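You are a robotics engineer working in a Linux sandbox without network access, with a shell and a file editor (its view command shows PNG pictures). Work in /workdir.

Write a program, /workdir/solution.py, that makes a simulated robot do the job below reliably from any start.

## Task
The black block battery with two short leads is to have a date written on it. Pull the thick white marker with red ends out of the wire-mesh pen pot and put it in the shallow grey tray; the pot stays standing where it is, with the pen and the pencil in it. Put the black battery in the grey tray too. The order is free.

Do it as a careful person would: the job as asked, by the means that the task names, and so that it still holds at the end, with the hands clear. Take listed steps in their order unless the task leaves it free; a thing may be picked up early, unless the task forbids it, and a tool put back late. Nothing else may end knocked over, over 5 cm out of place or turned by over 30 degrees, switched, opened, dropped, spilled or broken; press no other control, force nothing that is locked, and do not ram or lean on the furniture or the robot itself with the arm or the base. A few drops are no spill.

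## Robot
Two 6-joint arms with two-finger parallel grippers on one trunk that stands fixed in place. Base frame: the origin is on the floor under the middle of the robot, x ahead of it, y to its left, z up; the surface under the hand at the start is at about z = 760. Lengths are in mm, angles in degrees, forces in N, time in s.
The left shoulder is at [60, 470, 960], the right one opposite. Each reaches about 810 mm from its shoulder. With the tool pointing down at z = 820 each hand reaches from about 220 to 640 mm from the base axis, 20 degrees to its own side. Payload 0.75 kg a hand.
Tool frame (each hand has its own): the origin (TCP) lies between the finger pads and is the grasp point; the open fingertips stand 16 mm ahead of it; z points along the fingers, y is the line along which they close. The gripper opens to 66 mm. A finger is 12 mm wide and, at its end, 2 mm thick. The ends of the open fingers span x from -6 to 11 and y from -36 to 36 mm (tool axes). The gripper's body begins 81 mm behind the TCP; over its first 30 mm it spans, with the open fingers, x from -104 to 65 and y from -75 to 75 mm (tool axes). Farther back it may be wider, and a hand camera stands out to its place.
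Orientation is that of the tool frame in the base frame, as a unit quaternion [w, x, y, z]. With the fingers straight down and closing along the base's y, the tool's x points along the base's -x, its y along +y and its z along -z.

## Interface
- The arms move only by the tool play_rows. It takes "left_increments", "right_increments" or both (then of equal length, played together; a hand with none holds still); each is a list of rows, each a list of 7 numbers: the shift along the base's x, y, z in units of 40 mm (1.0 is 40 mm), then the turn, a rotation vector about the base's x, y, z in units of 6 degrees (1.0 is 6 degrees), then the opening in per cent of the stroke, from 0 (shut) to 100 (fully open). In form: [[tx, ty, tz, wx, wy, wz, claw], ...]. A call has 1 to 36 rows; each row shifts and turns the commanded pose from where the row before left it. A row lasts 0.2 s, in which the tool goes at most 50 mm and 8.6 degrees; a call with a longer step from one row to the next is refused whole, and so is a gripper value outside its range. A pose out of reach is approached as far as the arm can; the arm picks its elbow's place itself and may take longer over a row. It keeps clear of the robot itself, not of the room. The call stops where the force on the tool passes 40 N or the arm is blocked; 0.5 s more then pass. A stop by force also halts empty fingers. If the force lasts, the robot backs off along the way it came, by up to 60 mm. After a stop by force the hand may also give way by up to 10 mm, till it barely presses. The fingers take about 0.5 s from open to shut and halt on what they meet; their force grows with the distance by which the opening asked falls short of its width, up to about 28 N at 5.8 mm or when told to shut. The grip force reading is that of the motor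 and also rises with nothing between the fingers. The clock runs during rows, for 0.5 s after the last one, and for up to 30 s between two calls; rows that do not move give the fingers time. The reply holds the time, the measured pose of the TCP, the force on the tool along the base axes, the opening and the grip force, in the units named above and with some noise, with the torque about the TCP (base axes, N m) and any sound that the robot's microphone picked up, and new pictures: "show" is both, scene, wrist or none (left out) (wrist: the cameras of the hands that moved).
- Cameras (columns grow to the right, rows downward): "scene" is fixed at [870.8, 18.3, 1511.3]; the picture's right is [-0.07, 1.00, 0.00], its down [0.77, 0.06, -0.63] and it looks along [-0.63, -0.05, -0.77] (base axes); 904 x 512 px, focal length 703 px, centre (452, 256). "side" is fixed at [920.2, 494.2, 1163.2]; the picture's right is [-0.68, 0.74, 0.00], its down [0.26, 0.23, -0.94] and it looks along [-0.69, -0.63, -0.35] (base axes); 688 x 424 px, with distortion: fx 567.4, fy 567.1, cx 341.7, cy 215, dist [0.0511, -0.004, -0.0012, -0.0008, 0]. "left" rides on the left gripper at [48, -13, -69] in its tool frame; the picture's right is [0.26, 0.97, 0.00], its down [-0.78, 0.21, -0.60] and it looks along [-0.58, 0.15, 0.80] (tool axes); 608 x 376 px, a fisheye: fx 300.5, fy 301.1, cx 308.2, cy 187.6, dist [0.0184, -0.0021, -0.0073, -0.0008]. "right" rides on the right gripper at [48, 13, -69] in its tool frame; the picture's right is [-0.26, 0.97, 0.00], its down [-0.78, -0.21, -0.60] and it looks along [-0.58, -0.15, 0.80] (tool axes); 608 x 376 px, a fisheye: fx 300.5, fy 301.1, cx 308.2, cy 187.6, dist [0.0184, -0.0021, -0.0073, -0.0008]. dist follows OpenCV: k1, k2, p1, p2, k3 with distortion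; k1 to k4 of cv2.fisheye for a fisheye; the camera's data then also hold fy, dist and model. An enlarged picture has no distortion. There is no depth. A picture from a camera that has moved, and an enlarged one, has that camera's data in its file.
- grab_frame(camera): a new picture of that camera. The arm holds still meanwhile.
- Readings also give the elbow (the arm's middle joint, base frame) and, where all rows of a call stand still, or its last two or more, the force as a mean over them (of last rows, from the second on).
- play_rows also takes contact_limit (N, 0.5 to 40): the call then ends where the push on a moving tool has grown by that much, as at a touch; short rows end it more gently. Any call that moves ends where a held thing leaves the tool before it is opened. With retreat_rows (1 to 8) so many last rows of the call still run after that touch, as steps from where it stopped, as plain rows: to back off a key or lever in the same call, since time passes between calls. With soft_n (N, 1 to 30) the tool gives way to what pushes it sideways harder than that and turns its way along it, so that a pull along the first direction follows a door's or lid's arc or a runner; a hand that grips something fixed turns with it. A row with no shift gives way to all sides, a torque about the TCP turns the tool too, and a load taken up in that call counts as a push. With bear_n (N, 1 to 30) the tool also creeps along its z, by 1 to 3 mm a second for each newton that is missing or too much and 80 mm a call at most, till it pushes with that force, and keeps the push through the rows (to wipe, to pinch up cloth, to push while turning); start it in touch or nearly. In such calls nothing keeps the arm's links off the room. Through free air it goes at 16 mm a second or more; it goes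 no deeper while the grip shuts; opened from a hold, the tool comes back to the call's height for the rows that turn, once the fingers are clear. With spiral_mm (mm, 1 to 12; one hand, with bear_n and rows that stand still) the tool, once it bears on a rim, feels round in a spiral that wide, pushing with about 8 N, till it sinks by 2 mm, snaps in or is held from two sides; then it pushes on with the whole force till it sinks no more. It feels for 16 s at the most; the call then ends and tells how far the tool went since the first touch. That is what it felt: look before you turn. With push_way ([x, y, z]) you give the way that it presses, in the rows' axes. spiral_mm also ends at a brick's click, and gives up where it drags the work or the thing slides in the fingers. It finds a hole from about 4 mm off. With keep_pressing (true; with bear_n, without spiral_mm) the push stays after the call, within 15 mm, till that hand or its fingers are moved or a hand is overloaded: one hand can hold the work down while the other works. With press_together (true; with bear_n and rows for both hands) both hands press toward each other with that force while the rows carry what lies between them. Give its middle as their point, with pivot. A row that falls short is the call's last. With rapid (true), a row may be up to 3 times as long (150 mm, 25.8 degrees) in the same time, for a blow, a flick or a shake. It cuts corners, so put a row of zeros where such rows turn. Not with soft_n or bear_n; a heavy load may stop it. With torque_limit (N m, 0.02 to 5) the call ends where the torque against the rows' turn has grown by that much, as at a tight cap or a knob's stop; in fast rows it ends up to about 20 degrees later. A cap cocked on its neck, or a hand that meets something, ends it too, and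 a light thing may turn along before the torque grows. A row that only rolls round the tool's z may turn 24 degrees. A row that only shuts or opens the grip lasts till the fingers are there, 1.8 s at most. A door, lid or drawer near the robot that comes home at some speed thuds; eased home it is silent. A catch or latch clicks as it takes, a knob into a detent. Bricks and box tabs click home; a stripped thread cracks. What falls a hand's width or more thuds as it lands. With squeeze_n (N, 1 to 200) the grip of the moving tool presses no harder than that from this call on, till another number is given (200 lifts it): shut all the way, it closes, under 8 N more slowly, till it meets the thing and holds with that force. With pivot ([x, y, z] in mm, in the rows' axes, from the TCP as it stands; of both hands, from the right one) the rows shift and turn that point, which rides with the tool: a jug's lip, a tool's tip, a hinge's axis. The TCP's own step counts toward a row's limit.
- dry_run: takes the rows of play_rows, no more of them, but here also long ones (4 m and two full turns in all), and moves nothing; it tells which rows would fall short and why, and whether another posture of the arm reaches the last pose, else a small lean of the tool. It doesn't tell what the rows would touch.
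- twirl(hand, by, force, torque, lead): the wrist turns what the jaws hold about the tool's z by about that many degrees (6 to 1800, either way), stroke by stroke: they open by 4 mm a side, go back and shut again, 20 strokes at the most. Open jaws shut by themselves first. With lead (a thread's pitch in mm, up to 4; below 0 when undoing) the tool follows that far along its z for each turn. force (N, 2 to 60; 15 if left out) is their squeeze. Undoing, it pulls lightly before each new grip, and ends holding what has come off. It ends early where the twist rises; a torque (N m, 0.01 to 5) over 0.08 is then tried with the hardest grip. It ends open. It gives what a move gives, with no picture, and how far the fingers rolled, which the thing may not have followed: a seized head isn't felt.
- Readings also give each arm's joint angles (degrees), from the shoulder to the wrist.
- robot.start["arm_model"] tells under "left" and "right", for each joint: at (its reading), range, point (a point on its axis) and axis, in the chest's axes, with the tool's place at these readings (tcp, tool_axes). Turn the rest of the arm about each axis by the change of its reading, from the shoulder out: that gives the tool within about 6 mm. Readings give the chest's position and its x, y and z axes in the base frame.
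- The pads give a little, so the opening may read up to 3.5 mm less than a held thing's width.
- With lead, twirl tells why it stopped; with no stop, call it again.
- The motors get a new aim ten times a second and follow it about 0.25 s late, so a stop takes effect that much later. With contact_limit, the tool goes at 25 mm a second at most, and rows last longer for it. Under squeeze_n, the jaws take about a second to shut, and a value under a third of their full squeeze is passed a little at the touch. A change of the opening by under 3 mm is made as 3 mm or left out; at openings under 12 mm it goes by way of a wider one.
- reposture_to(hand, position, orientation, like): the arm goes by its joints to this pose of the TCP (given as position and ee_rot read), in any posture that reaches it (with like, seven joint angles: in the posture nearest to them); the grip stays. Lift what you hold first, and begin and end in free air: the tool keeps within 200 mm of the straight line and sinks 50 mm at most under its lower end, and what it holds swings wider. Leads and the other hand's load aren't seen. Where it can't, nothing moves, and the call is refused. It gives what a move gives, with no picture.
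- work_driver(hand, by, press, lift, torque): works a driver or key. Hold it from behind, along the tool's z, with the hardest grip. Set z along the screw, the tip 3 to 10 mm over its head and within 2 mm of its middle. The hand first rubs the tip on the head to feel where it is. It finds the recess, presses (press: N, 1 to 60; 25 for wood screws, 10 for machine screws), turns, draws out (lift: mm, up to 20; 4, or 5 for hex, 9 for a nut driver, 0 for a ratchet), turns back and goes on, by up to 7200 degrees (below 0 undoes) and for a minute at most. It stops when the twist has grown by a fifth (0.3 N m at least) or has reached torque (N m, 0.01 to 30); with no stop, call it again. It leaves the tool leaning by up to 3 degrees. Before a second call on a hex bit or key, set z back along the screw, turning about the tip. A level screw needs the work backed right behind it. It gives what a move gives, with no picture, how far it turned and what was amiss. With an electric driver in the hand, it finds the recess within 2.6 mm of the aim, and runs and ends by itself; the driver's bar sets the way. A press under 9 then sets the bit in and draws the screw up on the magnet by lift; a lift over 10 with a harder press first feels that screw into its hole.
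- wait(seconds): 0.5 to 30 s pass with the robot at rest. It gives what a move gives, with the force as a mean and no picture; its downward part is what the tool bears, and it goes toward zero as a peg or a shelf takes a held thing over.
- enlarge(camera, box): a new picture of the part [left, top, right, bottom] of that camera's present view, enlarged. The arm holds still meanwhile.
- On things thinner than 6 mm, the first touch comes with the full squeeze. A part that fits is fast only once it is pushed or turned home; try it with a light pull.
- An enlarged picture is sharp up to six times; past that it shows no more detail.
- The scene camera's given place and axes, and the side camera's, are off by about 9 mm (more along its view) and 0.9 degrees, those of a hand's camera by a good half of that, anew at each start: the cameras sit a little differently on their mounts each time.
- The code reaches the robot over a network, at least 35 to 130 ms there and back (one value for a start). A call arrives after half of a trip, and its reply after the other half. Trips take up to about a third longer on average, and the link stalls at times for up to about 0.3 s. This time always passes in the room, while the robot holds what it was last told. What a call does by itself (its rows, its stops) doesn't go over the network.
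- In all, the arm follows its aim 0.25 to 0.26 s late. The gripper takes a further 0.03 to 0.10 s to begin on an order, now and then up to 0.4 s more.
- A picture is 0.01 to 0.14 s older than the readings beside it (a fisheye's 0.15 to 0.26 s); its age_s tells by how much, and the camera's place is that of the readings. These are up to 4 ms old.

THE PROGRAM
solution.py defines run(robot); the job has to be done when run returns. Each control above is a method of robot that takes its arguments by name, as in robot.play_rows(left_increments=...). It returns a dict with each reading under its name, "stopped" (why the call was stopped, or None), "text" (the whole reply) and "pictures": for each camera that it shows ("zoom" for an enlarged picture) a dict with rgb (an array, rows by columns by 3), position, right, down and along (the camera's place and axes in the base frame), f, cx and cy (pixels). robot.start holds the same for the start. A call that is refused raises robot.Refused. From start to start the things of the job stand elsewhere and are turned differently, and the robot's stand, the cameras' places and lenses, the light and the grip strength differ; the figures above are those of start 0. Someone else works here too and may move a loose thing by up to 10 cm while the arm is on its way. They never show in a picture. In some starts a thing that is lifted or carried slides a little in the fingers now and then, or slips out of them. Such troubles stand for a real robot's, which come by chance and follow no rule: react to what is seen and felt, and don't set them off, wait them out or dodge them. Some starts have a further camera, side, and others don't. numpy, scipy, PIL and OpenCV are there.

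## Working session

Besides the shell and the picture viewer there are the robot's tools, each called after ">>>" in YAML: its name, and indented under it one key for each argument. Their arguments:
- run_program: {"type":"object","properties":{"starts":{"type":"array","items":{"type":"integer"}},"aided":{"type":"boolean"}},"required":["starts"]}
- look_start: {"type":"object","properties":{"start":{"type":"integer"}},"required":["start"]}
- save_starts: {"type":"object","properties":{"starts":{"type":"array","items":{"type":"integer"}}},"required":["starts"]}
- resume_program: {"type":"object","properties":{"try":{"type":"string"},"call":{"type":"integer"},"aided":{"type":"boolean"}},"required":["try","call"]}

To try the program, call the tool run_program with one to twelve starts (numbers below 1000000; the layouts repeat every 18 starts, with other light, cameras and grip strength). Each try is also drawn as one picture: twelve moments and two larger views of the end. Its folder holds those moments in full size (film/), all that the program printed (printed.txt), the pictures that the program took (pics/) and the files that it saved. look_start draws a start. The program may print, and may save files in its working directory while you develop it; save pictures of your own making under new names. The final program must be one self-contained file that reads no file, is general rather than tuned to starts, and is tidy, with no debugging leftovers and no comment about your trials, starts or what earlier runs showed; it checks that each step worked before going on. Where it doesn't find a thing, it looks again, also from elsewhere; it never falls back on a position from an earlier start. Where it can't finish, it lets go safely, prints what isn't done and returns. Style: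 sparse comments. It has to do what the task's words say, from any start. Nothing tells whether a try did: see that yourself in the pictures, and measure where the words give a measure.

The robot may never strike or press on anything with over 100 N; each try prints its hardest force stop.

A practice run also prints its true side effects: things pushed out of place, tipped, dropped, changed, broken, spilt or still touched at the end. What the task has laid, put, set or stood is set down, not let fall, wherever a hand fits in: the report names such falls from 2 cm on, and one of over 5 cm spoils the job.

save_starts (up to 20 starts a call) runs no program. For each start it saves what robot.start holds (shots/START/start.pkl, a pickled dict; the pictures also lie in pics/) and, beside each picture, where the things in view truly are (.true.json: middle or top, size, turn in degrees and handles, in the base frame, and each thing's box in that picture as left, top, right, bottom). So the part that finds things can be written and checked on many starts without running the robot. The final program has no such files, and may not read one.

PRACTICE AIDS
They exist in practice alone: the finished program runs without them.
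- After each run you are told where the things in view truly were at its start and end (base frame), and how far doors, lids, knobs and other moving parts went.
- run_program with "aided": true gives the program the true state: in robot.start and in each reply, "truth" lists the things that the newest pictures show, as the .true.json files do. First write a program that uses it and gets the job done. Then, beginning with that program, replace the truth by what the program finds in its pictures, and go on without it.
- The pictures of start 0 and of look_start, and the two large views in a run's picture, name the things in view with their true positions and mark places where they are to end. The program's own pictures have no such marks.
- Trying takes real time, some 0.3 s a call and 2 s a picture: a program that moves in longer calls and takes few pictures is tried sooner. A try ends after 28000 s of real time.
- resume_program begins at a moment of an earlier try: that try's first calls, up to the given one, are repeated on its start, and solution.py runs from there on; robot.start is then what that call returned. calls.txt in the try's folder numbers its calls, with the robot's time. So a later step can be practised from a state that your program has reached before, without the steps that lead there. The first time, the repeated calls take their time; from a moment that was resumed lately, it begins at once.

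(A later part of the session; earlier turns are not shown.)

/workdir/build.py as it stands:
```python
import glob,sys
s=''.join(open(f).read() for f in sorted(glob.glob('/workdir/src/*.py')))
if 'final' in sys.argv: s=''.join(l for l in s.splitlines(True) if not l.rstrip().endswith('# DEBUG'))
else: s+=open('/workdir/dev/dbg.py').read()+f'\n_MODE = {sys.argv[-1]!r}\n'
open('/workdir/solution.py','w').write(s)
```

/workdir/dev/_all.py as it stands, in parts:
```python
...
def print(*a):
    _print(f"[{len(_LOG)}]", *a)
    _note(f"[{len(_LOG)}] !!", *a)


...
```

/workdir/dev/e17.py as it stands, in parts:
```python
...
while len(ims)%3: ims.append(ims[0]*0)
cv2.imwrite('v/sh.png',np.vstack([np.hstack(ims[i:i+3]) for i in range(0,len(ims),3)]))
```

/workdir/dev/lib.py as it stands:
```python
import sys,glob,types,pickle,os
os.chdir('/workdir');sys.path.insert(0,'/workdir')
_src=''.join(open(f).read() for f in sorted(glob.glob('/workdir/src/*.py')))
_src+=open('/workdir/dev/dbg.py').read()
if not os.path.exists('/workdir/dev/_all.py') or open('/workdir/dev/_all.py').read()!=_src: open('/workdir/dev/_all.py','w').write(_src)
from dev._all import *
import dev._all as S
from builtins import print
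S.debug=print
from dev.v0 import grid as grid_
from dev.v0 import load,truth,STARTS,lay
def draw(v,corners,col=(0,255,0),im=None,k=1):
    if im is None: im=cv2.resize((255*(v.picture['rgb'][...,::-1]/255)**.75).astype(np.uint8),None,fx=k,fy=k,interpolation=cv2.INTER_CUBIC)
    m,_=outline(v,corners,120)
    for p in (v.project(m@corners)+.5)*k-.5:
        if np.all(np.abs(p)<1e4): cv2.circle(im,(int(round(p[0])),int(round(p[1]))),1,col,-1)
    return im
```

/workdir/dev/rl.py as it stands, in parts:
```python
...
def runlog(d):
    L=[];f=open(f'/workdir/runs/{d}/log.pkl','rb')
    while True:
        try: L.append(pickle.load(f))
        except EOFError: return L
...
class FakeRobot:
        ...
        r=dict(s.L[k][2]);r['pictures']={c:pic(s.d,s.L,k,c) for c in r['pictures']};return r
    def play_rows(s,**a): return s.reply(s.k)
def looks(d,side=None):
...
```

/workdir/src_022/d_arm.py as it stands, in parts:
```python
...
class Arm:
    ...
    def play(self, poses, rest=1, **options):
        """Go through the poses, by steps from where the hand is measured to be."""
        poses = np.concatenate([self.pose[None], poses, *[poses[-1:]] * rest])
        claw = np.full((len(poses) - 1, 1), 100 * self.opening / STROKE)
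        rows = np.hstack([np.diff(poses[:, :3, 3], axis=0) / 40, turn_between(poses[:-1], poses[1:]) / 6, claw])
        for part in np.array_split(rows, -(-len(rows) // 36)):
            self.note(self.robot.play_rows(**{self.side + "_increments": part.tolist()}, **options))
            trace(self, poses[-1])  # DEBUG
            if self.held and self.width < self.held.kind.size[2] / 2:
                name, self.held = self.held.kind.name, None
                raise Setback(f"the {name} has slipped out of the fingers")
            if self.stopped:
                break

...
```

>>> run_program:
  starts: [31008,31004,31005,31010]
  aided: true

```text
start 31008: the program ran to its end; ended at 184 s after 91 calls; force stops 0; side effects: none; picture: runs/024_start31008/film.png
truly, at the start (base frame, mm): marker pen middle [472.0, 17.0, 831.0], turned 17.0 degrees; parts tray top [411.0, 194.0, 764.0], turned -92.0 degrees; torch battery middle [477.0, -130.0, 770.0], turned -4.0 degrees; pen middle [469.0, -28.0, 835.0], turned 92.0 degrees; pencil middle [498.0, -16.0, 849.0], turned 151.0 degrees; pen pot middle [470.0, 0.0, 809.0], turned -90.0 degrees; parts tray middle [411.0, 194.0, 772.0], turned -92.0 degrees; stylus middle [570.0, -300.0, 764.0], turned 75.0 degrees; treble knob middle [599.0, 152.0, 771.0], turned to 50.0 degrees (shut -135.0, open 135.0); bass knob middle [604.0, 133.0, 771.0], turned to -0.0 degrees (shut -135.0, open 135.0); volume knob middle [608.0, 114.0, 771.0], turned to 70.0 degrees (shut 0.0, open 270.0); torch reflector middle [661.0, -157.0, 777.0], turned -58.0 degrees; torch tail cap middle [620.0, 320.0, 844.0], turned -90.0 degrees; pocket torch switch middle [605.0, 320.0, 802.0], slid to -0.0 (shut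 0.0, open 6.0); black lamp wire middle [689.0, -137.0, 782.0]; red clip jaw middle [680.0, -78.0, 767.0], turned to -0.0 degrees (shut 0.0, open 14.0)
truly, at the end (base frame, mm): marker pen middle [379.0, 200.0, 774.0], turned -97.0 degrees; parts tray top [411.0, 196.0, 764.0], turned -92.0 degrees; torch battery middle [442.0, 180.0, 774.0], turned -3.0 degrees; sponge middle [420.0, 700.0, 776.0]; block battery middle [555.0, -479.0, 768.0], turned 82.0 degrees; rechargeable cell middle [605.0, 592.0, 771.0], turned -91.0 degrees; stylus middle [570.0, -300.0, 764.0], turned 75.0 degrees; cell tester sliding contact middle [640.0, 495.0, 790.0], slid to 0.0 (shut 0.0, open 12.0); rechargeable cell middle [605.0, 660.0, 771.0], turned -95.0 degrees; torch tail cap middle [620.0, 320.0, 844.0], turned -90.0 degrees; pocket torch switch middle [605.0, 320.0, 802.0], slid to -0.0 (shut 0.0, open 6.0); cell tray middle [635.0, 625.0, 767.0], turned -90.0 degrees; parts tray middle [411.0, 196.0, 772.0], turned -92.0 degrees; rechargeable cell middle [661.0, 592.0, 771.0], turned -83.0 degrees; cell tester middle [660.0, 455.0, 776.0], turned -90.0 degrees
truly, parts that move: treble knob turns from -135 (shut) to 135 (open) degrees: 50 at the start, 50 to 50 on the way, 50 at the end; bass knob turns from -135 (shut) to 135 (open) degrees: -0 at the start, -0 to -0 on the way, -0 at the end; volume knob turns from 0 (shut) to 270 (open) degrees: 70 at the start, 70 to 70 on the way, 70 at the end; pocket torch switch slides from 0 (shut) to 6 (open) mm: -0 at the start, -0 to -0 on the way, -0 at the end; red clip jaw turns from 0 (shut) to 14 (open) degrees: -0 at the start, -0 to -0 on the way, -0 at the end; cell tester sliding contact slides from 0 (shut) to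 12 (open) mm: 0 at the start, 0 to 0 on the way, 0 at the end; torch slide switch slides from 0 (shut) to 4 (open) mm: 0 at the start, 0 to 0 on the way, 0 at the end
[91] Both lie in the tray.

start 31004: the program ran to its end; ended at 258 s after 136 calls; force stops 0; side effects: none; picture: runs/024_start31004/film.png
truly, at the start (base frame, mm): marker pen middle [472.0, -83.0, 831.0], turned 17.0 degrees; parts tray top [393.0, 167.0, 764.0], turned 136.0 degrees; torch battery middle [383.0, -153.0, 770.0], turned -136.0 degrees; pen middle [469.0, -128.0, 835.0], turned 92.0 degrees; pencil middle [498.0, -116.0, 849.0], turned 151.0 degrees; pen pot middle [470.0, -100.0, 809.0], turned -90.0 degrees; parts tray middle [393.0, 167.0, 772.0], turned 136.0 degrees; torch tail cap middle [620.0, 220.0, 844.0], turned -90.0 degrees; pocket torch switch middle [605.0, 220.0, 802.0], slid to -0.0 (shut 0.0, open 6.0); treble knob middle [599.0, 52.0, 771.0], turned to 50.0 degrees (shut -135.0, open 135.0); bass knob middle [604.0, 33.0, 771.0], turned to -0.0 degrees (shut -135.0, open 135.0); pocket torch middle [620.0, 220.0, 798.0], turned -90.0 degrees; volume knob middle [608.0, 14.0, 771.0], turned to 70.0 degrees (shut 0.0, open 270.0); phone middle [651.0, -63.0, 764.0], turned -78.0 degrees; amplifier middle [657.0, 45.0, 770.0], turned 103.0 degrees; torch reflector middle [661.0, -257.0, 777.0], turned -58.0 degrees
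truly, at the end (base frame, mm): marker pen middle [413.0, 182.0, 774.0], turned 126.0 degrees; parts tray top [392.0, 168.0, 764.0], turned 136.0 degrees; torch battery middle [346.0, 188.0, 774.0], turned 45.0 degrees; stylus middle [570.0, -400.0, 764.0], turned 75.0 degrees; block battery middle [555.0, -579.0, 768.0], turned 82.0 degrees; rechargeable cell middle [605.0, 492.0, 771.0], turned -91.0 degrees; pen middle [469.0, -128.0, 835.0], turned 92.0 degrees; pencil middle [498.0, -116.0, 849.0], turned 151.0 degrees; cell tray middle [635.0, 525.0, 767.0], turned -90.0 degrees; circuit board middle [655.0, -495.0, 767.0], turned -84.0 degrees
truly, parts that move: pocket torch switch slides from 0 (shut) to 6 (open) mm: -0 at the start, -0 to -0 on the way, -0 at the end; treble knob turns from -135 (shut) to 135 (open) degrees: 50 at the start, 50 to 50 on the way, 50 at the end; bass knob turns from -135 (shut) to 135 (open) degrees: -0 at the start, -0 to -0 on the way, -0 at the end; volume knob turns from 0 (shut) to 270 (open) degrees: 70 at the start, 70 to 70 on the way, 70 at the end; red clip jaw turns from 0 (shut) to 14 (open) degrees: -0 at the start, -0 to -0 on the way, -0 at the end; cell tester sliding contact slides from 0 (shut) to 12 (open) mm: 0 at the start, 0 to 0 on the way, 0 at the end
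[14] Trying again: the battery is not before the fingers
[31] Trying again: the battery is not before the fingers
[136] Both lie in the tray.

start 31005: the program ran to its end; ended at 153 s after 80 calls; force stops 0; side effects: none; picture: runs/024_start31005/film.png
truly, at the start (base frame, mm): marker pen middle [499.0, 664.0, 831.0], turned 62.0 degrees; parts tray top [272.0, 757.0, 764.0], turned 97.0 degrees; torch battery middle [661.0, 472.0, 770.0], turned 98.0 degrees; parts tray middle [272.0, 757.0, 772.0], turned 97.0 degrees; torch tail cap middle [389.0, 983.0, 844.0], turned -45.0 degrees; pocket torch middle [389.0, 983.0, 798.0], turned -45.0 degrees; cell tester sliding contact middle [279.0, 1121.0, 790.0], slid to 0.0 (shut 0.0, open 12.0); treble knob middle [493.0, 850.0, 771.0], turned to 50.0 degrees (shut -135.0, open 135.0); cell tester middle [322.0, 1107.0, 776.0], turned -45.0 degrees; bass knob middle [509.0, 839.0, 771.0], turned to -0.0 degrees (shut -135.0, open 135.0); sponge middle [-21.0, 1110.0, 776.0]; rechargeable cell middle [186.0, 1165.0, 771.0], turned -46.0 degrees; volume knob middle [526.0, 829.0, 771.0], turned to 70.0 degrees (shut 0.0, open 270.0); pen pot middle [509.0, 651.0, 809.0], turned -45.0 degrees; pencil middle [540.0, 659.0, 849.0], turned -164.0 degrees; pen middle [528.0, 630.0, 835.0], turned 137.0 degrees
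truly, at the end (base frame, mm): marker pen middle [250.0, 747.0, 774.0], turned 104.0 degrees; parts tray top [271.0, 756.0, 764.0], turned 97.0 degrees; torch battery middle [282.0, 783.0, 774.0], turned -175.0 degrees; pen middle [528.0, 630.0, 835.0], turned 137.0 degrees; pencil middle [540.0, 659.0, 849.0], turned -164.0 degrees; pen pot middle [509.0, 651.0, 809.0], turned -45.0 degrees
truly, parts that move: cell tester sliding contact slides from 0 (shut) to 12 (open) mm: 0 at the start, 0 to 0 on the way, 0 at the end; treble knob turns from -135 (shut) to 135 (open) degrees: 50 at the start, 50 to 50 on the way, 50 at the end; bass knob turns from -135 (shut) to 135 (open) degrees: -0 at the start, -0 to -0 on the way, -0 at the end; volume knob turns from 0 (shut) to 270 (open) degrees: 70 at the start, 70 to 70 on the way, 70 at the end; red clip jaw turns from 0 (shut) to 14 (open) degrees: -0 at the start, -0 to -0 on the way, -0 at the end; pocket torch switch slides from 0 (shut) to 6 (open) mm: -0 at the start, -0 to -0 on the way, -0 at the end
[12] Trying again: the battery is not before the fingers
[80] Both lie in the tray.

start 31010: the program ran to its end; ended at 245 s after 111 calls; force stops 0; side effects: none; picture: runs/024_start31010/film.png
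truly, at the start (base frame, mm): marker pen middle [422.0, -83.0, 831.0], turned 17.0 degrees; parts tray top [410.0, 135.0, 764.0], turned -50.0 degrees; torch battery middle [390.0, -196.0, 770.0], turned -157.0 degrees; pencil middle [448.0, -116.0, 849.0], turned 151.0 degrees; pen middle [419.0, -128.0, 835.0], turned 92.0 degrees; parts tray middle [410.0, 135.0, 772.0], turned -50.0 degrees; pen pot middle [420.0, -100.0, 809.0], turned -90.0 degrees; torch tail cap middle [570.0, 220.0, 844.0], turned -90.0 degrees; pocket torch switch middle [555.0, 220.0, 802.0], slid to -0.0 (shut 0.0, open 6.0); pocket torch middle [570.0, 220.0, 798.0], turned -90.0 degrees; treble knob middle [549.0, 52.0, 771.0], turned to 50.0 degrees (shut -135.0, open 135.0); torch reflector middle [611.0, -257.0, 777.0], turned -58.0 degrees; stylus middle [520.0, -400.0, 764.0], turned 75.0 degrees; bass knob middle [554.0, 33.0, 771.0], turned to -0.0 degrees (shut -135.0, open 135.0); volume knob middle [558.0, 14.0, 771.0], turned to 70.0 degrees (shut 0.0, open 270.0); black lamp wire middle [639.0, -237.0, 782.0]
truly, at the end (base frame, mm): marker pen middle [425.0, 153.0, 774.0], turned -37.0 degrees; parts tray top [407.0, 134.0, 764.0], turned -49.0 degrees; torch battery middle [421.0, 82.0, 774.0], turned -140.0 degrees; block battery middle [505.0, -579.0, 768.0], turned 82.0 degrees; stylus middle [520.0, -400.0, 764.0], turned 75.0 degrees; circuit board middle [605.0, -495.0, 767.0], turned -84.0 degrees; red probe middle [562.0, -616.0, 765.0], turned 90.0 degrees; pen middle [419.0, -128.0, 835.0], turned 92.0 degrees; sponge middle [370.0, 600.0, 776.0]; pencil middle [448.0, -116.0, 849.0], turned 151.0 degrees; black probe middle [612.0, -616.0, 766.0],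 turned 90.0 degrees; torch reflector middle [611.0, -257.0, 777.0], turned -58.0 degrees; pen pot middle [420.0, -100.0, 809.0], turned -90.0 degrees
truly, parts that move: pocket torch switch slides from 0 (shut) to 6 (open) mm: -0 at the start, -0 to -0 on the way, -0 at the end; treble knob turns from -135 (shut) to 135 (open) degrees: 50 at the start, 50 to 50 on the way, 50 at the end; bass knob turns from -135 (shut) to 135 (open) degrees: -0 at the start, -0 to -0 on the way, -0 at the end; volume knob turns from 0 (shut) to 270 (open) degrees: 70 at the start, 70 to 70 on the way, 70 at the end; red clip jaw turns from 0 (shut) to 14 (open) degrees: -0 at the start, -0 to -0 on the way, -0 at the end; phone power button slides from 0 (shut) to 0 (open) mm: -0 at the start, -0 to -0 on the way, -0 at the end; phone volume down button slides from 0 (shut) to 0 (open) mm: -0 at the start, -0 to -0 on the way, -0 at the end; cell tester sliding contact slides from 0 (shut) to 12 (open) mm: 0 at the start, 0 to 0 on the way, 0 at the end
[12] Trying again: the battery is not before the fingers
[34] Trying again: the battery has slipped out of the fingers
[111] Both lie in the tray.
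```

```bash
cd /workdir; ls runs/023_start31008/film; python - <<'EOF'
import cv2,numpy as np,glob
d='runs/023_start31008/'
fs=[d+'pics/009_right.png',d+'pics/013_right.png',d+'pics/015_right.png',d+'pics/004_scene.png',d+'pics/026_scene.png',sorted(glob.glob(d+'film/*'))[2]]
ims=[]
for f in fs:
    im=cv2.imread(f);s=min(376/im.shape[0],608/im.shape[1]);im=cv2.resize(im,None,fx=s,fy=s,interpolation=cv2.INTER_AREA);o=np.zeros((376,608,3),np.uint8);o[:im.shape[0],:im.shape[1]]=im[:376,:608];cv2.putText(o,f.split('/')[-1],(5,20),0,.7,(0,255,0),2);ims.append(o)
cv2.imwrite('v/sh.png',np.vstack([np.hstack(ims[:3]),np.hstack(ims[3:])]))
EOF
cat runs/023_start31008/pics/015_right.json | head -40 | tr -d '\n ' 
```

```text
00_0s.png
01_16s.png
02_35s.png
03_50s.png
04_70s.png
05_90s.png
06_105s.png
07_125s.png
08_152s.png
09_175s.png
10_206s.png
11_230s.png
{"position":[403.9,-115.6,846.7],"right":[0.2543,0.9644,0.0724],"down":[0.5808,-0.2122,0.7859],"along":[0.7733,-0.1578,-0.6141],"f":300.5,"cx":308.2,"cy":187.6,"fy":301.1,"dist":[0.0184,-0.0021,-0.0073,-0.0008],"model":"fisheye","age_s":0.168}
```

View /workdir/v/sh.png

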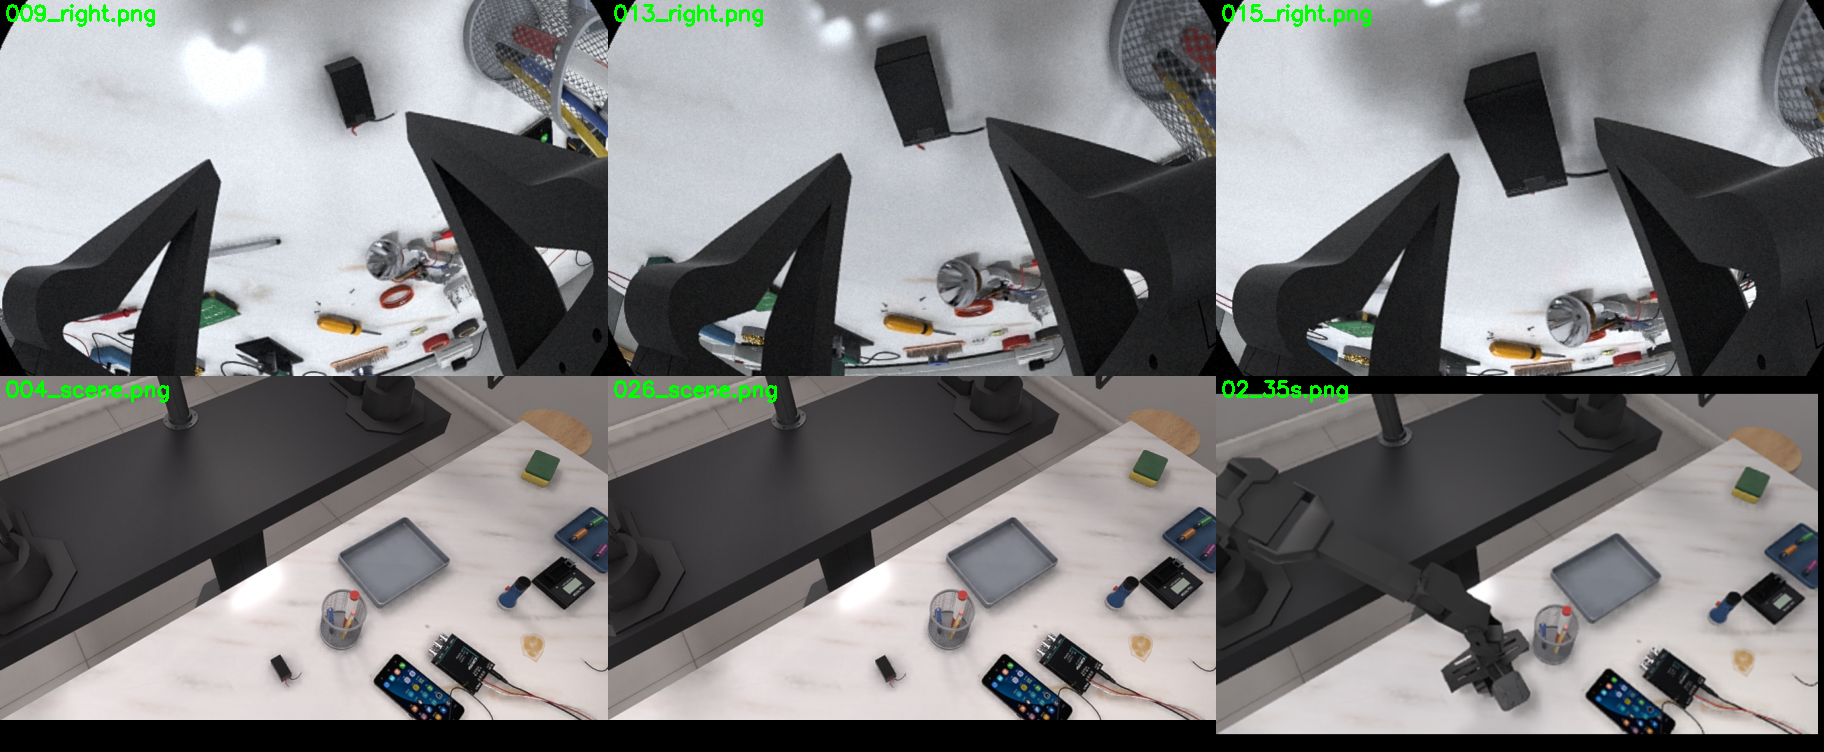

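```bash
cd /workdir; cat > solution.py <<'EOF'
def run(robot):
    print(robot.start["text"][:900])
    print([t for t in (robot.start.get("truth") or []) if isinstance(t, dict) and "battery" in t["name"]][:1])
EOF
```

```text
(no output)
```

>>> resume_program:
  try: "023_start31008"
  call: 13

```text
start 31008: the program ran to its end; ended at 29 s after 0 calls; force stops 0; side effects: none; picture: runs/025_start31008/film.png
truly, at the start (base frame, mm): marker pen middle [472.0, 17.0, 831.0], turned 17.0 degrees; parts tray top [411.0, 194.0, 764.0], turned -92.0 degrees; torch battery middle [477.0, -130.0, 770.0], turned -4.0 degrees; pen middle [469.0, -28.0, 835.0], turned 92.0 degrees; pencil middle [498.0, -16.0, 849.0], turned 151.0 degrees; pen pot middle [470.0, 0.0, 809.0], turned -90.0 degrees; parts tray middle [411.0, 194.0, 772.0], turned -92.0 degrees; stylus middle [570.0, -300.0, 764.0], turned 75.0 degrees; treble knob middle [599.0, 152.0, 771.0], turned to 50.0 degrees (shut -135.0, open 135.0); bass knob middle [604.0, 133.0, 771.0], turned to -0.0 degrees (shut -135.0, open 135.0); volume knob middle [608.0, 114.0, 771.0], turned to 70.0 degrees (shut 0.0, open 270.0); torch reflector middle [661.0, -157.0, 777.0], turned -58.0 degrees; torch tail cap middle [620.0, 320.0, 844.0], turned -90.0 degrees; pocket torch switch middle [605.0, 320.0, 802.0], slid to -0.0 (shut 0.0, open 6.0); black lamp wire middle [689.0, -137.0, 782.0]; red clip jaw middle [680.0, -78.0, 767.0], turned to -0.0 degrees (shut 0.0, open 14.0)
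truly, at the end (base frame, mm): marker pen middle [472.0, 17.0, 831.0], turned 17.0 degrees; parts tray top [411.0, 194.0, 764.0], turned -92.0 degrees; torch battery middle [477.0, -130.0, 770.0], turned -4.0 degrees; pen middle [469.0, -28.0, 835.0], turned 92.0 degrees; pen pot middle [470.0, 0.0, 809.0], turned -90.0 degrees; pencil middle [498.0, -16.0, 849.0], turned 151.0 degrees; torch reflector middle [661.0, -157.0, 777.0], turned -58.0 degrees; stylus middle [570.0, -300.0, 764.0], turned 75.0 degrees; red clip jaw middle [680.0, -78.0, 767.0], turned to -0.0 degrees (shut 0.0, open 14.0); black lamp wire middle [689.0, -137.0, 782.0]; red clip middle [679.0, -79.0, 764.0], turned 164.0 degrees; switch cap middle [688.0, -165.0, 761.0], turned -132.0 degrees; yellow lamp wire middle [695.0, -147.0, 779.0]; red lamp wire middle [698.0, -150.0, 781.0]; red torch lead middle [700.0, -105.0, 775.0]; torch switch board middle [720.0, -111.0, 773.0], turned -146.0 degrees
truly, parts that move: treble knob turns from -135 (shut) to 135 (open) degrees: 50 at the start, 50 to 50 on the way, 50 at the end; bass knob turns from -135 (shut) to 135 (open) degrees: -0 at the start, -0 to -0 on the way, -0 at the end; volume knob turns from 0 (shut) to 270 (open) degrees: 70 at the start, 70 to 70 on the way, 70 at the end; pocket torch switch slides from 0 (shut) to 6 (open) mm: -0 at the start, -0 to -0 on the way, -0 at the end; red clip jaw turns from 0 (shut) to 14 (open) degrees: -0 at the start, -0 to -0 on the way, -0 at the end; cell tester sliding contact slides from 0 (shut) to 12 (open) mm: 0 at the start, 0 to 0 on the way, 0 at the end; torch slide switch slides from 0 (shut) to 4 (open) mm: 0 at the start, 0 to 0 on the way, 0 at the end
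time: 29.4
left_position: [298.8, 533.8, 1034.2]
left_ee_rot: [0.0, -0.132, 0.991, -0.007]
left_force: [1.5, 0.3, -0.3]
left_mean force: [0.86, -0.03, 0.17]
left_wrist_torque: [0.02, 0.08, 0.02]
left_gripper_width: 66.0
left_finger_force: 0.0
left_joint angles: [-15.6, -20.8, 0.0, 116.1, 0.8, 84.9, -0.5]
left_elbow: [11.0, 455.9, 1262.0]
right_position: [471.3, -127.4, 779.3]
right_ee_rot: [0.141, 0.006, 0.99, 0.004]
right_force: [-2.3, 1.0, 7.7]
right_mean force: [-5.02, -3.42, 7.98]
right_wrist_torque: [-0.06, 0.1, -0.17]
right_gripper_width: 48.4
right_finger_force: 1.1
right_joint angles: [43.8, 42.3, 0.0, 82.3, -15.6, 44.4, 54.7]
right_elbow: [238.2, -300.1, 1141.9]
right joints allow a turn about the tool's z of: [120.0, -230.0]
chest position: [-0.2, -0.1, 959.9]
chest axes: [[1.0, 0.0, 0.0002], [0.0, 1.0, 0.0], [-0.0002, 0.0, 1.0]]
[]
```

>>> resume_program:
  try: "023_start31008"
  call: 14

```text
start 31008: the program ran to its end; ended at 33 s after 0 calls; force stops 0; side effects: none; picture: runs/026_start31008/film.png
truly, at the start (base frame, mm): marker pen middle [472.0, 17.0, 831.0], turned 17.0 degrees; parts tray top [411.0, 194.0, 764.0], turned -92.0 degrees; torch battery middle [477.0, -130.0, 770.0], turned -4.0 degrees; pen middle [469.0, -28.0, 835.0], turned 92.0 degrees; pencil middle [498.0, -16.0, 849.0], turned 151.0 degrees; pen pot middle [470.0, 0.0, 809.0], turned -90.0 degrees; parts tray middle [411.0, 194.0, 772.0], turned -92.0 degrees; stylus middle [570.0, -300.0, 764.0], turned 75.0 degrees; treble knob middle [599.0, 152.0, 771.0], turned to 50.0 degrees (shut -135.0, open 135.0); bass knob middle [604.0, 133.0, 771.0], turned to -0.0 degrees (shut -135.0, open 135.0); volume knob middle [608.0, 114.0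, 771.0], turned to 70.0 degrees (shut 0.0, open 270.0); torch reflector middle [661.0, -157.0, 777.0], turned -58.0 degrees; torch tail cap middle [620.0, 320.0, 844.0], turned -90.0 degrees; pocket torch switch middle [605.0, 320.0, 802.0], slid to -0.0 (shut 0.0, open 6.0); black lamp wire middle [689.0, -137.0, 782.0]; red clip jaw middle [680.0, -78.0, 767.0], turned to -0.0 degrees (shut 0.0, open 14.0)
truly, at the end (base frame, mm): marker pen middle [472.0, 17.0, 831.0], turned 17.0 degrees; parts tray top [411.0, 194.0, 764.0], turned -92.0 degrees; torch battery middle [477.0, -130.0, 770.0], turned -4.0 degrees; pen middle [469.0, -28.0, 835.0], turned 92.0 degrees; pen pot middle [470.0, 0.0, 809.0], turned -90.0 degrees; pencil middle [498.0, -16.0, 849.0], turned 151.0 degrees; torch reflector middle [661.0, -157.0, 777.0], turned -58.0 degrees; stylus middle [570.0, -300.0, 764.0], turned 75.0 degrees; red clip jaw middle [680.0, -78.0, 767.0], turned to -0.0 degrees (shut 0.0, open 14.0); black lamp wire middle [689.0, -137.0, 782.0]; red clip middle [679.0, -79.0, 764.0], turned 164.0 degrees; switch cap middle [688.0, -165.0, 761.0], turned -132.0 degrees; yellow lamp wire middle [695.0, -147.0, 779.0]; red lamp wire middle [698.0, -150.0, 781.0]; red torch lead middle [700.0, -105.0, 775.0]; torch switch board middle [720.0, -111.0, 773.0], turned -146.0 degrees
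truly, parts that move: treble knob turns from -135 (shut) to 135 (open) degrees: 50 at the start, 50 to 50 on the way, 50 at the end; bass knob turns from -135 (shut) to 135 (open) degrees: -0 at the start, -0 to -0 on the way, -0 at the end; volume knob turns from 0 (shut) to 270 (open) degrees: 70 at the start, 70 to 70 on the way, 70 at the end; pocket torch switch slides from 0 (shut) to 6 (open) mm: -0 at the start, -0 to -0 on the way, -0 at the end; red clip jaw turns from 0 (shut) to 14 (open) degrees: -0 at the start, -0 to -0 on the way, -0 at the end
time: 33.0
left_position: [298.8, 533.8, 1034.3]
left_ee_rot: [0.0, -0.132, 0.991, -0.007]
left_force: [1.4, 0.3, -0.4]
left_mean force: [0.75, -0.01, 0.06]
left_wrist_torque: [0.03, 0.07, 0.02]
left_gripper_width: 66.0
left_finger_force: 0.0
left_joint angles: [-15.6, -20.9, 0.0, 116.1, 0.8, 84.9, -0.5]
left_elbow: [11.0, 455.9, 1262.0]
right_position: [471.3, -127.4, 779.2]
right_ee_rot: [0.141, 0.006, 0.99, 0.004]
right_force: [-8.5, -4.8, 9.5]
right_mean force: [-7.0, -5.07, 8.99]
right_wrist_torque: [-0.13, 0.1, -0.14]
right_gripper_width: 48.4
right_finger_force: 1.4
right_joint angles: [43.8, 42.3, 0.0, 82.3, -15.7, 44.4, 54.7]
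right_elbow: [238.2, -300.1, 1141.9]
right joints allow a turn about the tool's z of: [120.0, -230.0]
chest position: [-0.2, -0.1, 959.9]
chest axes: [[1.0, 0.0, 0.0002], [0.0, 1.0, 0.0], [-0.0002, 0.0, 1.0]]
[]
```

>>> resume_program:
  try: "023_start31008"
  call: 15

```text
start 31008: the program ran to its end; ended at 34 s after 0 calls; force stops 1, the hardest at 40 N; side effects: none; picture: runs/027_start31008/film.png
truly, at the start (base frame, mm): marker pen middle [472.0, 17.0, 831.0], turned 17.0 degrees; parts tray top [411.0, 194.0, 764.0], turned -92.0 degrees; torch battery middle [477.0, -130.0, 770.0], turned -4.0 degrees; pen middle [469.0, -28.0, 835.0], turned 92.0 degrees; pencil middle [498.0, -16.0, 849.0], turned 151.0 degrees; pen pot middle [470.0, 0.0, 809.0], turned -90.0 degrees; parts tray middle [411.0, 194.0, 772.0], turned -92.0 degrees; stylus middle [570.0, -300.0, 764.0], turned 75.0 degrees; treble knob middle [599.0, 152.0, 771.0], turned to 50.0 degrees (shut -135.0, open 135.0); bass knob middle [604.0, 133.0, 771.0], turned to -0.0 degrees (shut -135.0, open 135.0); volume knob middle [608.0, 114.0, 771.0], turned to 70.0 degrees (shut 0.0, open 270.0); torch reflector middle [661.0, -157.0, 777.0], turned -58.0 degrees; torch tail cap middle [620.0, 320.0, 844.0], turned -90.0 degrees; pocket torch switch middle [605.0, 320.0, 802.0], slid to -0.0 (shut 0.0, open 6.0); black lamp wire middle [689.0, -137.0, 782.0]; red clip jaw middle [680.0, -78.0, 767.0], turned to -0.0 degrees (shut 0.0, open 14.0)
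truly, at the end (base frame, mm): marker pen middle [472.0, 17.0, 831.0], turned 17.0 degrees; parts tray top [411.0, 194.0, 764.0], turned -92.0 degrees; torch battery middle [477.0, -134.0, 770.0], turned -5.0 degrees; pen middle [469.0, -28.0, 835.0], turned 92.0 degrees; pen pot middle [470.0, 0.0, 809.0], turned -90.0 degrees; pencil middle [498.0, -16.0, 849.0], turned 151.0 degrees; torch reflector middle [661.0, -157.0, 777.0], turned -58.0 degrees; stylus middle [570.0, -300.0, 764.0], turned 75.0 degrees; black lamp wire middle [689.0, -137.0, 782.0]; red clip jaw middle [680.0, -78.0, 767.0], turned to -0.0 degrees (shut 0.0, open 14.0); switch cap middle [688.0, -165.0, 761.0], turned -132.0 degrees; red clip middle [679.0, -79.0, 764.0], turned 164.0 degrees; yellow lamp wire middle [695.0, -147.0, 779.0]; red lamp wire middle [698.0, -150.0, 781.0]; red torch lead middle [700.0, -105.0, 775.0]; torch switch board middle [720.0, -111.0, 773.0], turned -146.0 degrees
truly, parts that move: treble knob turns from -135 (shut) to 135 (open) degrees: 50 at the start, 50 to 50 on the way, 50 at the end; bass knob turns from -135 (shut) to 135 (open) degrees: -0 at the start, -0 to -0 on the way, -0 at the end; volume knob turns from 0 (shut) to 270 (open) degrees: 70 at the start, 70 to 70 on the way, 70 at the end; pocket torch switch slides from 0 (shut) to 6 (open) mm: -0 at the start, -0 to -0 on the way, -0 at the end; red clip jaw turns from 0 (shut) to 14 (open) degrees: -0 at the start, -0 to -0 on the way, -0 at the end
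time: 33.7
left_position: [298.8, 533.8, 1034.3]
left_ee_rot: [0.0, -0.132, 0.991, -0.007]
left_force: [-0.3, -0.2, -0.3]
left_mean force: [0.53, 0.2, -0.52]
left_wrist_torque: [0.07, 0.11, -0.01]
left_gripper_width: 66.0
left_finger_force: 0.0
left_joint angles: [-15.6, -20.9, 0.0, 116.1, 0.8, 84.9, -0.5]
left_elbow: [11.0, 455.9, 1262.0]
right_position: [472.3, -131.5, 779.2]
right_ee_rot: [0.139, 0.009, 0.99, -0.002]
right_force: [-2.1, -1.1, 1.3]
right_mean force: [-8.77, -7.57, 12.48]
right_wrist_torque: [-0.17, 0.24, -0.18]
right_gripper_width: 30.0
right_finger_force: 0.0
right_joint angles: [43.5, 42.3, 0.0, 82.3, -15.9, 45.0, 54.7]
right_elbow: [238.2, -301.1, 1141.9]
right joints allow a turn about the tool's z of: [120.0, -230.0]
chest position: [0.0, -0.1, 959.9]
chest axes: [[1.0, 0.0, 0.0], [0.0, 1.0, 0.0], [0.0, 0.0, 1.0]]
stops so far: 1, the hardest at 40 N
stopped in ro
[]
```

```bash
cd /workdir; python build.py; grep -h "above" runs/02[024]_start*/trace.txt | awk '{print $3}' | sort -n | tr '\n' ' '; echo; cat > dev/e18.py <<'EOF'
from rl import *
import glob
rows=[]
for b in sys.argv[1:]:
  for d in sorted(glob.glob(f'/workdir/runs/{b}_start*')):
    d=d.split('/')[-1]
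    try: L=runlog(d)
    except Exception: continue
    for k in range(2,len(L)):
        n,a,r=L[k]
        if n!='play_rows' or 'bear_n' in a or 'bear_n' not in L[k-1][1]: continue
        key=[x for x in a if x.endswith('increments')][0];s=key.split('_')[0];p=L[k-1][2]
        if a[key][-1][6]!=0 or p[s+'_gripper_width']<40: continue
        rows.append((d,k,np.round(p[s+'_mean force'],0),np.round(r.get(s+'_mean force',[0,0,0]),0),np.round(np.subtract(r[s+'_position'],p[s+'_position']),1),r[s+'_gripper_width'],r['stopped']))
for r in rows[-26:]: print(*r)
print(len(rows),'stops',[r[:2] for r in rows if r[-1]])
print('Fz before',np.percentile([r[2][2] for r in rows],[5,50,95]),'|F| during',np.percentile([norm(r[3]) for r in rows],[5,50,95,100]))
EOF
OMP_NUM_THREADS=1 python dev/e18.py 018 019 020 021 022 024
```

```text
-17.5 -15.2 -13.8 -8.2 -6.8 -6.7 -6.0 -5.6 -3.8 -3.3 -2.5 -2.4 -1.7 -1.5 -1.4 -0.8 -0.8 -0.4 -0.2 -0.1 0.2 0.5 0.6 0.7 0.8 0.8 0.9 1.0 1.4 1.5 1.5 1.6 1.7 1.8 1.8 1.9 2.0 2.0 2.1 2.4 2.5 2.9 3.0 3.0 3.1 3.1 3.2 3.4 3.5 3.5 4.5 4.6 5.3 5.6 5.7 6.5 7.8 9.2 10.4 10.6 10.8 10.9 12.0 
022_start241 45 [-1.  3.  9.] [ 3. -3.  9.] [-0.4 -0.8 -0.2] 20.9 None
022_start242 34 [-3. -4. 10.] [-3. -4.  7.] [-0.7  1.3 -0.2] 20.8 None
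022_start242 62 [-10.  17.   8.] [-9. 14.  7.] [-1.2 -2.2 -0.6] 21.1 None
022_start243 31 [-15.   1.   9.] [-6.  0.  8.] [ 1.6 -1.3  0.5] 23.4 None
022_start244 29 [-10.  -9.   9.] [-12. -10.  10.] [-1.4  1.3 -0.6] 21.1 None
022_start244 61 [-5.  8.  9.] [-7. 10.  7.] [ 0.6  0.1 -0.1] 21.1 None
022_start245 28 [-2. -1.  9.] [-3. -0.  8.] [-0.4  1.7 -0.2] 20.8 None
022_start245 59 [-1.  2.  9.] [-1.  2.  9.] [ 0.1  0.8 -0.1] 20.8 None
022_start246 34 [5. 2. 9.] [-4. -4.  7.] [ 0.   0.4 -1.1] 20.9 None
022_start246 64 [ 3. -7.  8.] [ 2. -4.  6.] [-0.4  0.5 -0.5] 21.1 None
022_start246 90 [-2.  2.  9.] [-3.  4.  7.] [ 0.4 -0.9  0.1] 20.9 None
022_start247 18 [-11.  -7.   9.] [-10.  -7.   7.] [ 0.1  0.  -1.5] 21.1 None
022_start248 21 [-3. -4. 10.] [-3. -2.  8.] [-1.3  1.1 -1.2] 20.8 None
022_start248 42 [-6. -6. 10.] [-5. -5.  8.] [ 0.2  0.2 -0.5] 21.2 None
022_start249 17 [ 2. -0. 10.] [ 1. -1.  7.] [ 0.8  0.3 -0.2] 20.9 None
022_start249 44 [ 2. -3.  9.] [ 2. -5. 13.] [-0.4  2.9 -0.5] 21.0 None
022_start250 17 [-7. -6.  9.] [-6. -5.  6.] [ 0.9  1.4 -0.6] 21.1 None
022_start250 46 [-3.  4.  9.] [-2.  3. 10.] [-0.7  0.4 -0.3] 21.1 None
022_start251 17 [-9. 18.  9.] [-7. 15.  7.] [ 1.2 -1.2  1.1] 21.3 None
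024_start31004 54 [-0. -2. 10.] [-5. -6.  7.] [ 0.5 -1.1 -1.2] 21.0 None
024_start31004 81 [ 0. -1.  9.] [-4.  4.  8.] [-1.8 -0.6 -0.4] 21.0 None
024_start31005 34 [-5. -1.  9.] [-1. -1.  6.] [ 0.9  0.3 -0.4] 21.1 None
024_start31008 15 [-8. -7.  9.] [-2. -0.  9.] [ 0.5  0.7 -0.2] 20.8 None
024_start31008 44 [-4.  8.  9.] [-1.  1.  7.] [-1.1 -2.1  0.1] 20.8 None
024_start31010 32 [-6. -7. 11.] [-3. -4.  9.] [1.  0.4 0. ] 20.9 None
024_start31010 57 [-8. -8. 10.] [-3. -4.  6.] [0.7 0.9 0.1] 20.9 None
112 stops []
Fz before [ 8.  9. 10.] |F| during [ 7.          9.94987437 18.00967195 23.34523506]
```

```bash
cd /workdir; for s in 31004 31005 31010; do echo == $s; ls runs/023_start$s/pics | grep png | sed 's/.png//' | tr '\n' ' '; echo; awk '{printf "%s:%s%s ", $1,$2,($4=="play_rows"?"":substr($4,1,1))}' runs/023_start$s/calls.txt; echo; done
```

```text
== 31004
000_left 000_right 000_scene 000_side 004_scene 005_zoom 006_zoom 007_side 008_zoom 013_right 019_right 021_right 025_right 028_right 044_scene 045_zoom 046_zoom 047_zoom 051_right 057_right 059_right 069_right 083_scene 084_zoom 085_zoom 088_left 092_left 096_left 106_left 115_left 125_scene 126_zoom 127_zoom 130_left 133_left 135_left 148_left 160_scene 161_zoom 162_zoom 163_zoom 
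1:3.8 2:7.6 3:7.7g 4:8.0e 5:9.5e 6:10.2g 7:12.9e 8:19.9 9:24.8 10:25.6 11:29.8 12:30.9 13:31.9 14:32.7 15:34.5 16:35.3 17:36.8 18:37.8 19:38.6 20:40.1 21:41.1 22:41.8 23:45.8 24:49.4 25:50.9 26:52.3 27:53.3 28:56.0 29:57.0 30:58.3 31:60.5 32:65.2 33:69.5 34:69.6g 35:69.8e 36:71.7e 37:72.4e 38:79.9 39:84.7 40:85.5 41:90.4 42:91.5 43:92.5 44:93.3 45:95.1 46:95.9 47:99.9 48:103.5 49:104.8 50:106.2 51:107.3 52:110.2 53:111.1 54:111.9 55:112.9 56:114.2 57:117.8 58:121.4 59:122.3 60:123.9 61:126.1 62:131.0 63:135.8 64:135.9g 65:136.1e 66:137.5e 67:144.6 68:145.4 69:149.7 70:150.8 71:151.8 72:152.6 73:154.8 74:155.7 75:156.5 76:160.1 77:163.7 78:165.0 79:166.4 80:167.6 81:169.9 82:170.9 83:171.8 84:172.6 85:173.8 86:174.9 87:178.5 88:179.6 89:181.2 90:182.2 91:182.9 92:184.0 93:185.4 94:189.0 95:192.5 96:193.6 97:194.9 98:197.1 99:201.2 100:201.2g 101:201.5e 102:202.8e 103:213.1 104:213.8 105:217.0 106:218.2 107:219.0 108:220.8 109:221.6 110:223.0 111:224.3 112:225.7 113:227.1 114:228.4 115:229.8 116:231.2 117:232.7 118:239.6 119:240.6 120:241.3 121:243.2 122:244.1 123:245.3 124:248.8 125:252.4 126:256.0 127:256.9 128:258.1 129:260.3 130:263.7 131:263.8g 132:264.0e 133:265.4e 134:266.1e 
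== 31005
000_left 000_right 000_scene 000_side 003_scene 004_zoom 005_zoom 006_side 007_zoom 008_zoom 011_left 016_left 024_scene 025_zoom 026_zoom 027_side 028_zoom 031_left 036_left 042_scene 043_zoom 044_zoom 045_side 046_zoom 048_zoom 051_left 056_left 058_left 067_left 075_left 088_scene 089_zoom 090_zoom 093_left 097_left 099_left 112_left 123_scene 124_zoom 125_zoom 126_zoom 
1:5.0 2:5.1g 3:5.5e 4:6.3e 5:7.0g 6:9.4e 7:10.0e 8:16.1 9:16.9 10:19.9 11:21.1 12:22.1 13:22.9 14:24.2 15:25.6 16:27.8 17:31.7 18:32.9 19:33.0g 20:33.2e 21:33.9e 22:34.7g 23:37.3e 24:41.8 25:42.6 26:45.4 27:46.6 28:47.6 29:48.4 30:49.8 31:51.2 32:53.4 33:57.2 34:57.3g 35:57.6e 36:58.3e 37:59.0g 38:62.5e 39:63.0e 40:69.2 41:70.0 42:72.3 43:73.5 44:74.5 45:75.3 46:77.7 47:78.5 48:82.1 49:83.5 50:84.9 51:86.1 52:91.8 53:93.0 54:93.8 55:95.0 56:96.4 57:100.0 58:101.2 59:105.5 60:106.3 61:107.4 62:108.8 63:109.8 64:113.4 65:117.0 66:118.0 67:119.4 68:121.6 69:127.5 70:127.6g 71:127.9e 72:128.5e 73:137.9 74:138.7 75:144.2 76:145.4 77:146.2 78:148.2 79:149.0 80:150.5 81:151.9 82:153.3 83:154.7 84:156.1 85:157.5 86:158.9 87:160.5 88:165.2 89:166.2 90:167.0 91:169.0 92:170.4 93:174.0 94:177.6 95:178.6 96:179.8 97:182.0 98:185.7 99:185.7g 100:186.0e 101:186.6e 102:187.5e 
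== 31010
000_left 000_right 000_scene 000_side 004_scene 005_zoom 006_zoom 010_right 016_right 024_scene 025_zoom 026_zoom 029_right 034_right 037_right 048_right 062_scene 063_zoom 064_zoom 067_left 072_left 074_left 083_left 092_left 106_scene 107_zoom 108_zoom 112_left 117_left 119_left 131_left 142_scene 143_zoom 144_zoom 145_zoom 
1:5.4 2:8.7 3:8.8g 4:9.1e 5:12.5e 6:19.8 7:24.6 8:25.4 9:29.4 10:30.6 11:31.6 12:32.4 13:33.5 14:36.1 15:38.3 16:43.3 17:48.1 18:48.2g 19:48.5e 20:51.2e 21:56.2 22:57.0 23:61.0 24:62.2 25:63.2 26:64.0 27:66.1 28:67.1 29:67.9 30:71.6 31:73.0 32:74.4 33:75.4 34:81.0 35:82.0 36:83.0 37:83.8 38:84.8 39:86.2 40:87.2 41:90.9 42:94.5 43:95.5 44:97.3 45:99.5 46:105.6 47:105.7g 48:106.0e 49:108.6e 50:116.7 51:117.5 52:122.8 53:124.0 54:125.0 55:125.8 56:128.1 57:128.9 58:132.9 59:136.6 60:138.0 61:139.4 62:140.6 63:144.6 64:145.4 65:146.6 66:147.6 67:148.7 68:150.1 69:153.7 70:154.9 71:156.1 72:156.9 73:158.1 74:159.1 75:160.1 76:161.5 77:162.5 78:166.1 79:167.1 80:168.5 81:170.7 82:176.4 83:176.5g 84:176.8e 85:179.3e 86:189.7 87:193.9 88:194.7 89:198.4 90:199.6 91:200.7 92:201.5 93:203.3 94:204.2 95:205.6 96:207.0 97:208.4 98:209.9 99:211.4 100:212.8 101:214.2 102:215.8 103:220.3 104:221.3 105:222.2 106:224.1 107:225.5 108:229.2 109:232.8 110:233.8 111:235.2 112:237.4 113:243.7 114:243.8g 115:244.1e 116:246.8e 117:247.2e 
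```

```bash
cd /workdir; cat > solution.py <<'EOF'
def run(robot):
    r = robot.start
    print({k: r[k] for k in r if k.startswith("left_") and any(w in k for w in ("position", "force", "width"))}, r["stopped"])
    print([l for l in r["text"].splitlines() if not l.startswith(("left_", "right", "chest"))])
    robot.grab_frame(camera="left")
EOF
```

```text
(no output)
```

>>> resume_program:
  try: "023_start31005"
  call: 57

```text
start 31005: the program ran to its end; ended at 100 s after 1 calls; force stops 0; side effects: torch battery is still touched; picture: runs/028_start31005/film.png
truly, at the start (base frame, mm): marker pen middle [499.0, 664.0, 831.0], turned 62.0 degrees; parts tray top [272.0, 757.0, 764.0], turned 97.0 degrees; torch battery middle [661.0, 472.0, 770.0], turned 98.0 degrees; parts tray middle [272.0, 757.0, 772.0], turned 97.0 degrees; torch tail cap middle [389.0, 983.0, 844.0], turned -45.0 degrees; pocket torch middle [389.0, 983.0, 798.0], turned -45.0 degrees; cell tester sliding contact middle [279.0, 1121.0, 790.0], slid to 0.0 (shut 0.0, open 12.0); treble knob middle [493.0, 850.0, 771.0], turned to 50.0 degrees (shut -135.0, open 135.0); cell tester middle [322.0, 1107.0, 776.0], turned -45.0 degrees; bass knob middle [509.0, 839.0, 771.0], turned to -0.0 degrees (shut -135.0, open 135.0); sponge middle [-21.0, 1110.0, 776.0]; rechargeable cell middle [186.0, 1165.0, 771.0], turned -46.0 degrees; volume knob middle [526.0, 829.0, 771.0], turned to 70.0 degrees (shut 0.0, open 270.0); pen pot middle [509.0, 651.0, 809.0], turned -45.0 degrees; pencil middle [540.0, 659.0, 849.0], turned -164.0 degrees; pen middle [528.0, 630.0, 835.0], turned 137.0 degrees
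truly, at the end (base frame, mm): marker pen middle [499.0, 664.0, 831.0], turned 62.0 degrees; parts tray top [272.0, 757.0, 764.0], turned 97.0 degrees; torch battery middle [322.0, 727.0, 786.0], turned 9.0 degrees; parts tray middle [272.0, 757.0, 772.0], turned 97.0 degrees; pen pot middle [509.0, 651.0, 809.0], turned -45.0 degrees; treble knob middle [493.0, 850.0, 771.0], turned to 50.0 degrees (shut -135.0, open 135.0); bass knob middle [509.0, 839.0, 771.0], turned to -0.0 degrees (shut -135.0, open 135.0); pen middle [528.0, 630.0, 835.0], turned 137.0 degrees; volume knob middle [526.0, 829.0, 771.0], turned to 70.0 degrees (shut 0.0, open 270.0); pencil middle [540.0, 659.0, 849.0], turned -164.0 degrees; pocket torch switch middle [378.0, 972.0, 802.0], slid to -0.0 (shut 0.0, open 6.0); pocket torch middle [389.0, 983.0, 798.0], turned -45.0 degrees; torch tail cap middle [389.0, 983.0, 844.0], turned -45.0 degrees; amplifier middle [539.0, 885.0, 770.0], turned 148.0 degrees; phone middle [611.0, 804.0, 764.0], turned -33.0 degrees; amplifier power plug middle [553.0, 951.0, 770.0], turned 148.0 degrees
truly, parts that move: cell tester sliding contact slides from 0 (shut) to 12 (open) mm: 0 at the start, 0 to 0 on the way, 0 at the end; treble knob turns from -135 (shut) to 135 (open) degrees: 50 at the start, 50 to 50 on the way, 50 at the end; bass knob turns from -135 (shut) to 135 (open) degrees: -0 at the start, -0 to -0 on the way, -0 at the end; volume knob turns from 0 (shut) to 270 (open) degrees: 70 at the start, 70 to 70 on the way, 70 at the end; red clip jaw turns from 0 (shut) to 14 (open) degrees: -0 at the start, -0 to -0 on the way, -0 at the end; pocket torch switch slides from 0 (shut) to 6 (open) mm: -0 at the start, -0 to -0 on the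 way, -0 at the end
{'left_position': [318.8, 717.7, 803.6], 'left_force': [1.0, 2.8, 8.8], 'left_mean force': [0.5, 2.65, 7.8], 'left_gripper_width': 21.1, 'left_finger_force': 21.7} None
['time: 100.0', "left joints allow a turn about the tool's z of: [120.0, -220.0]"]
```

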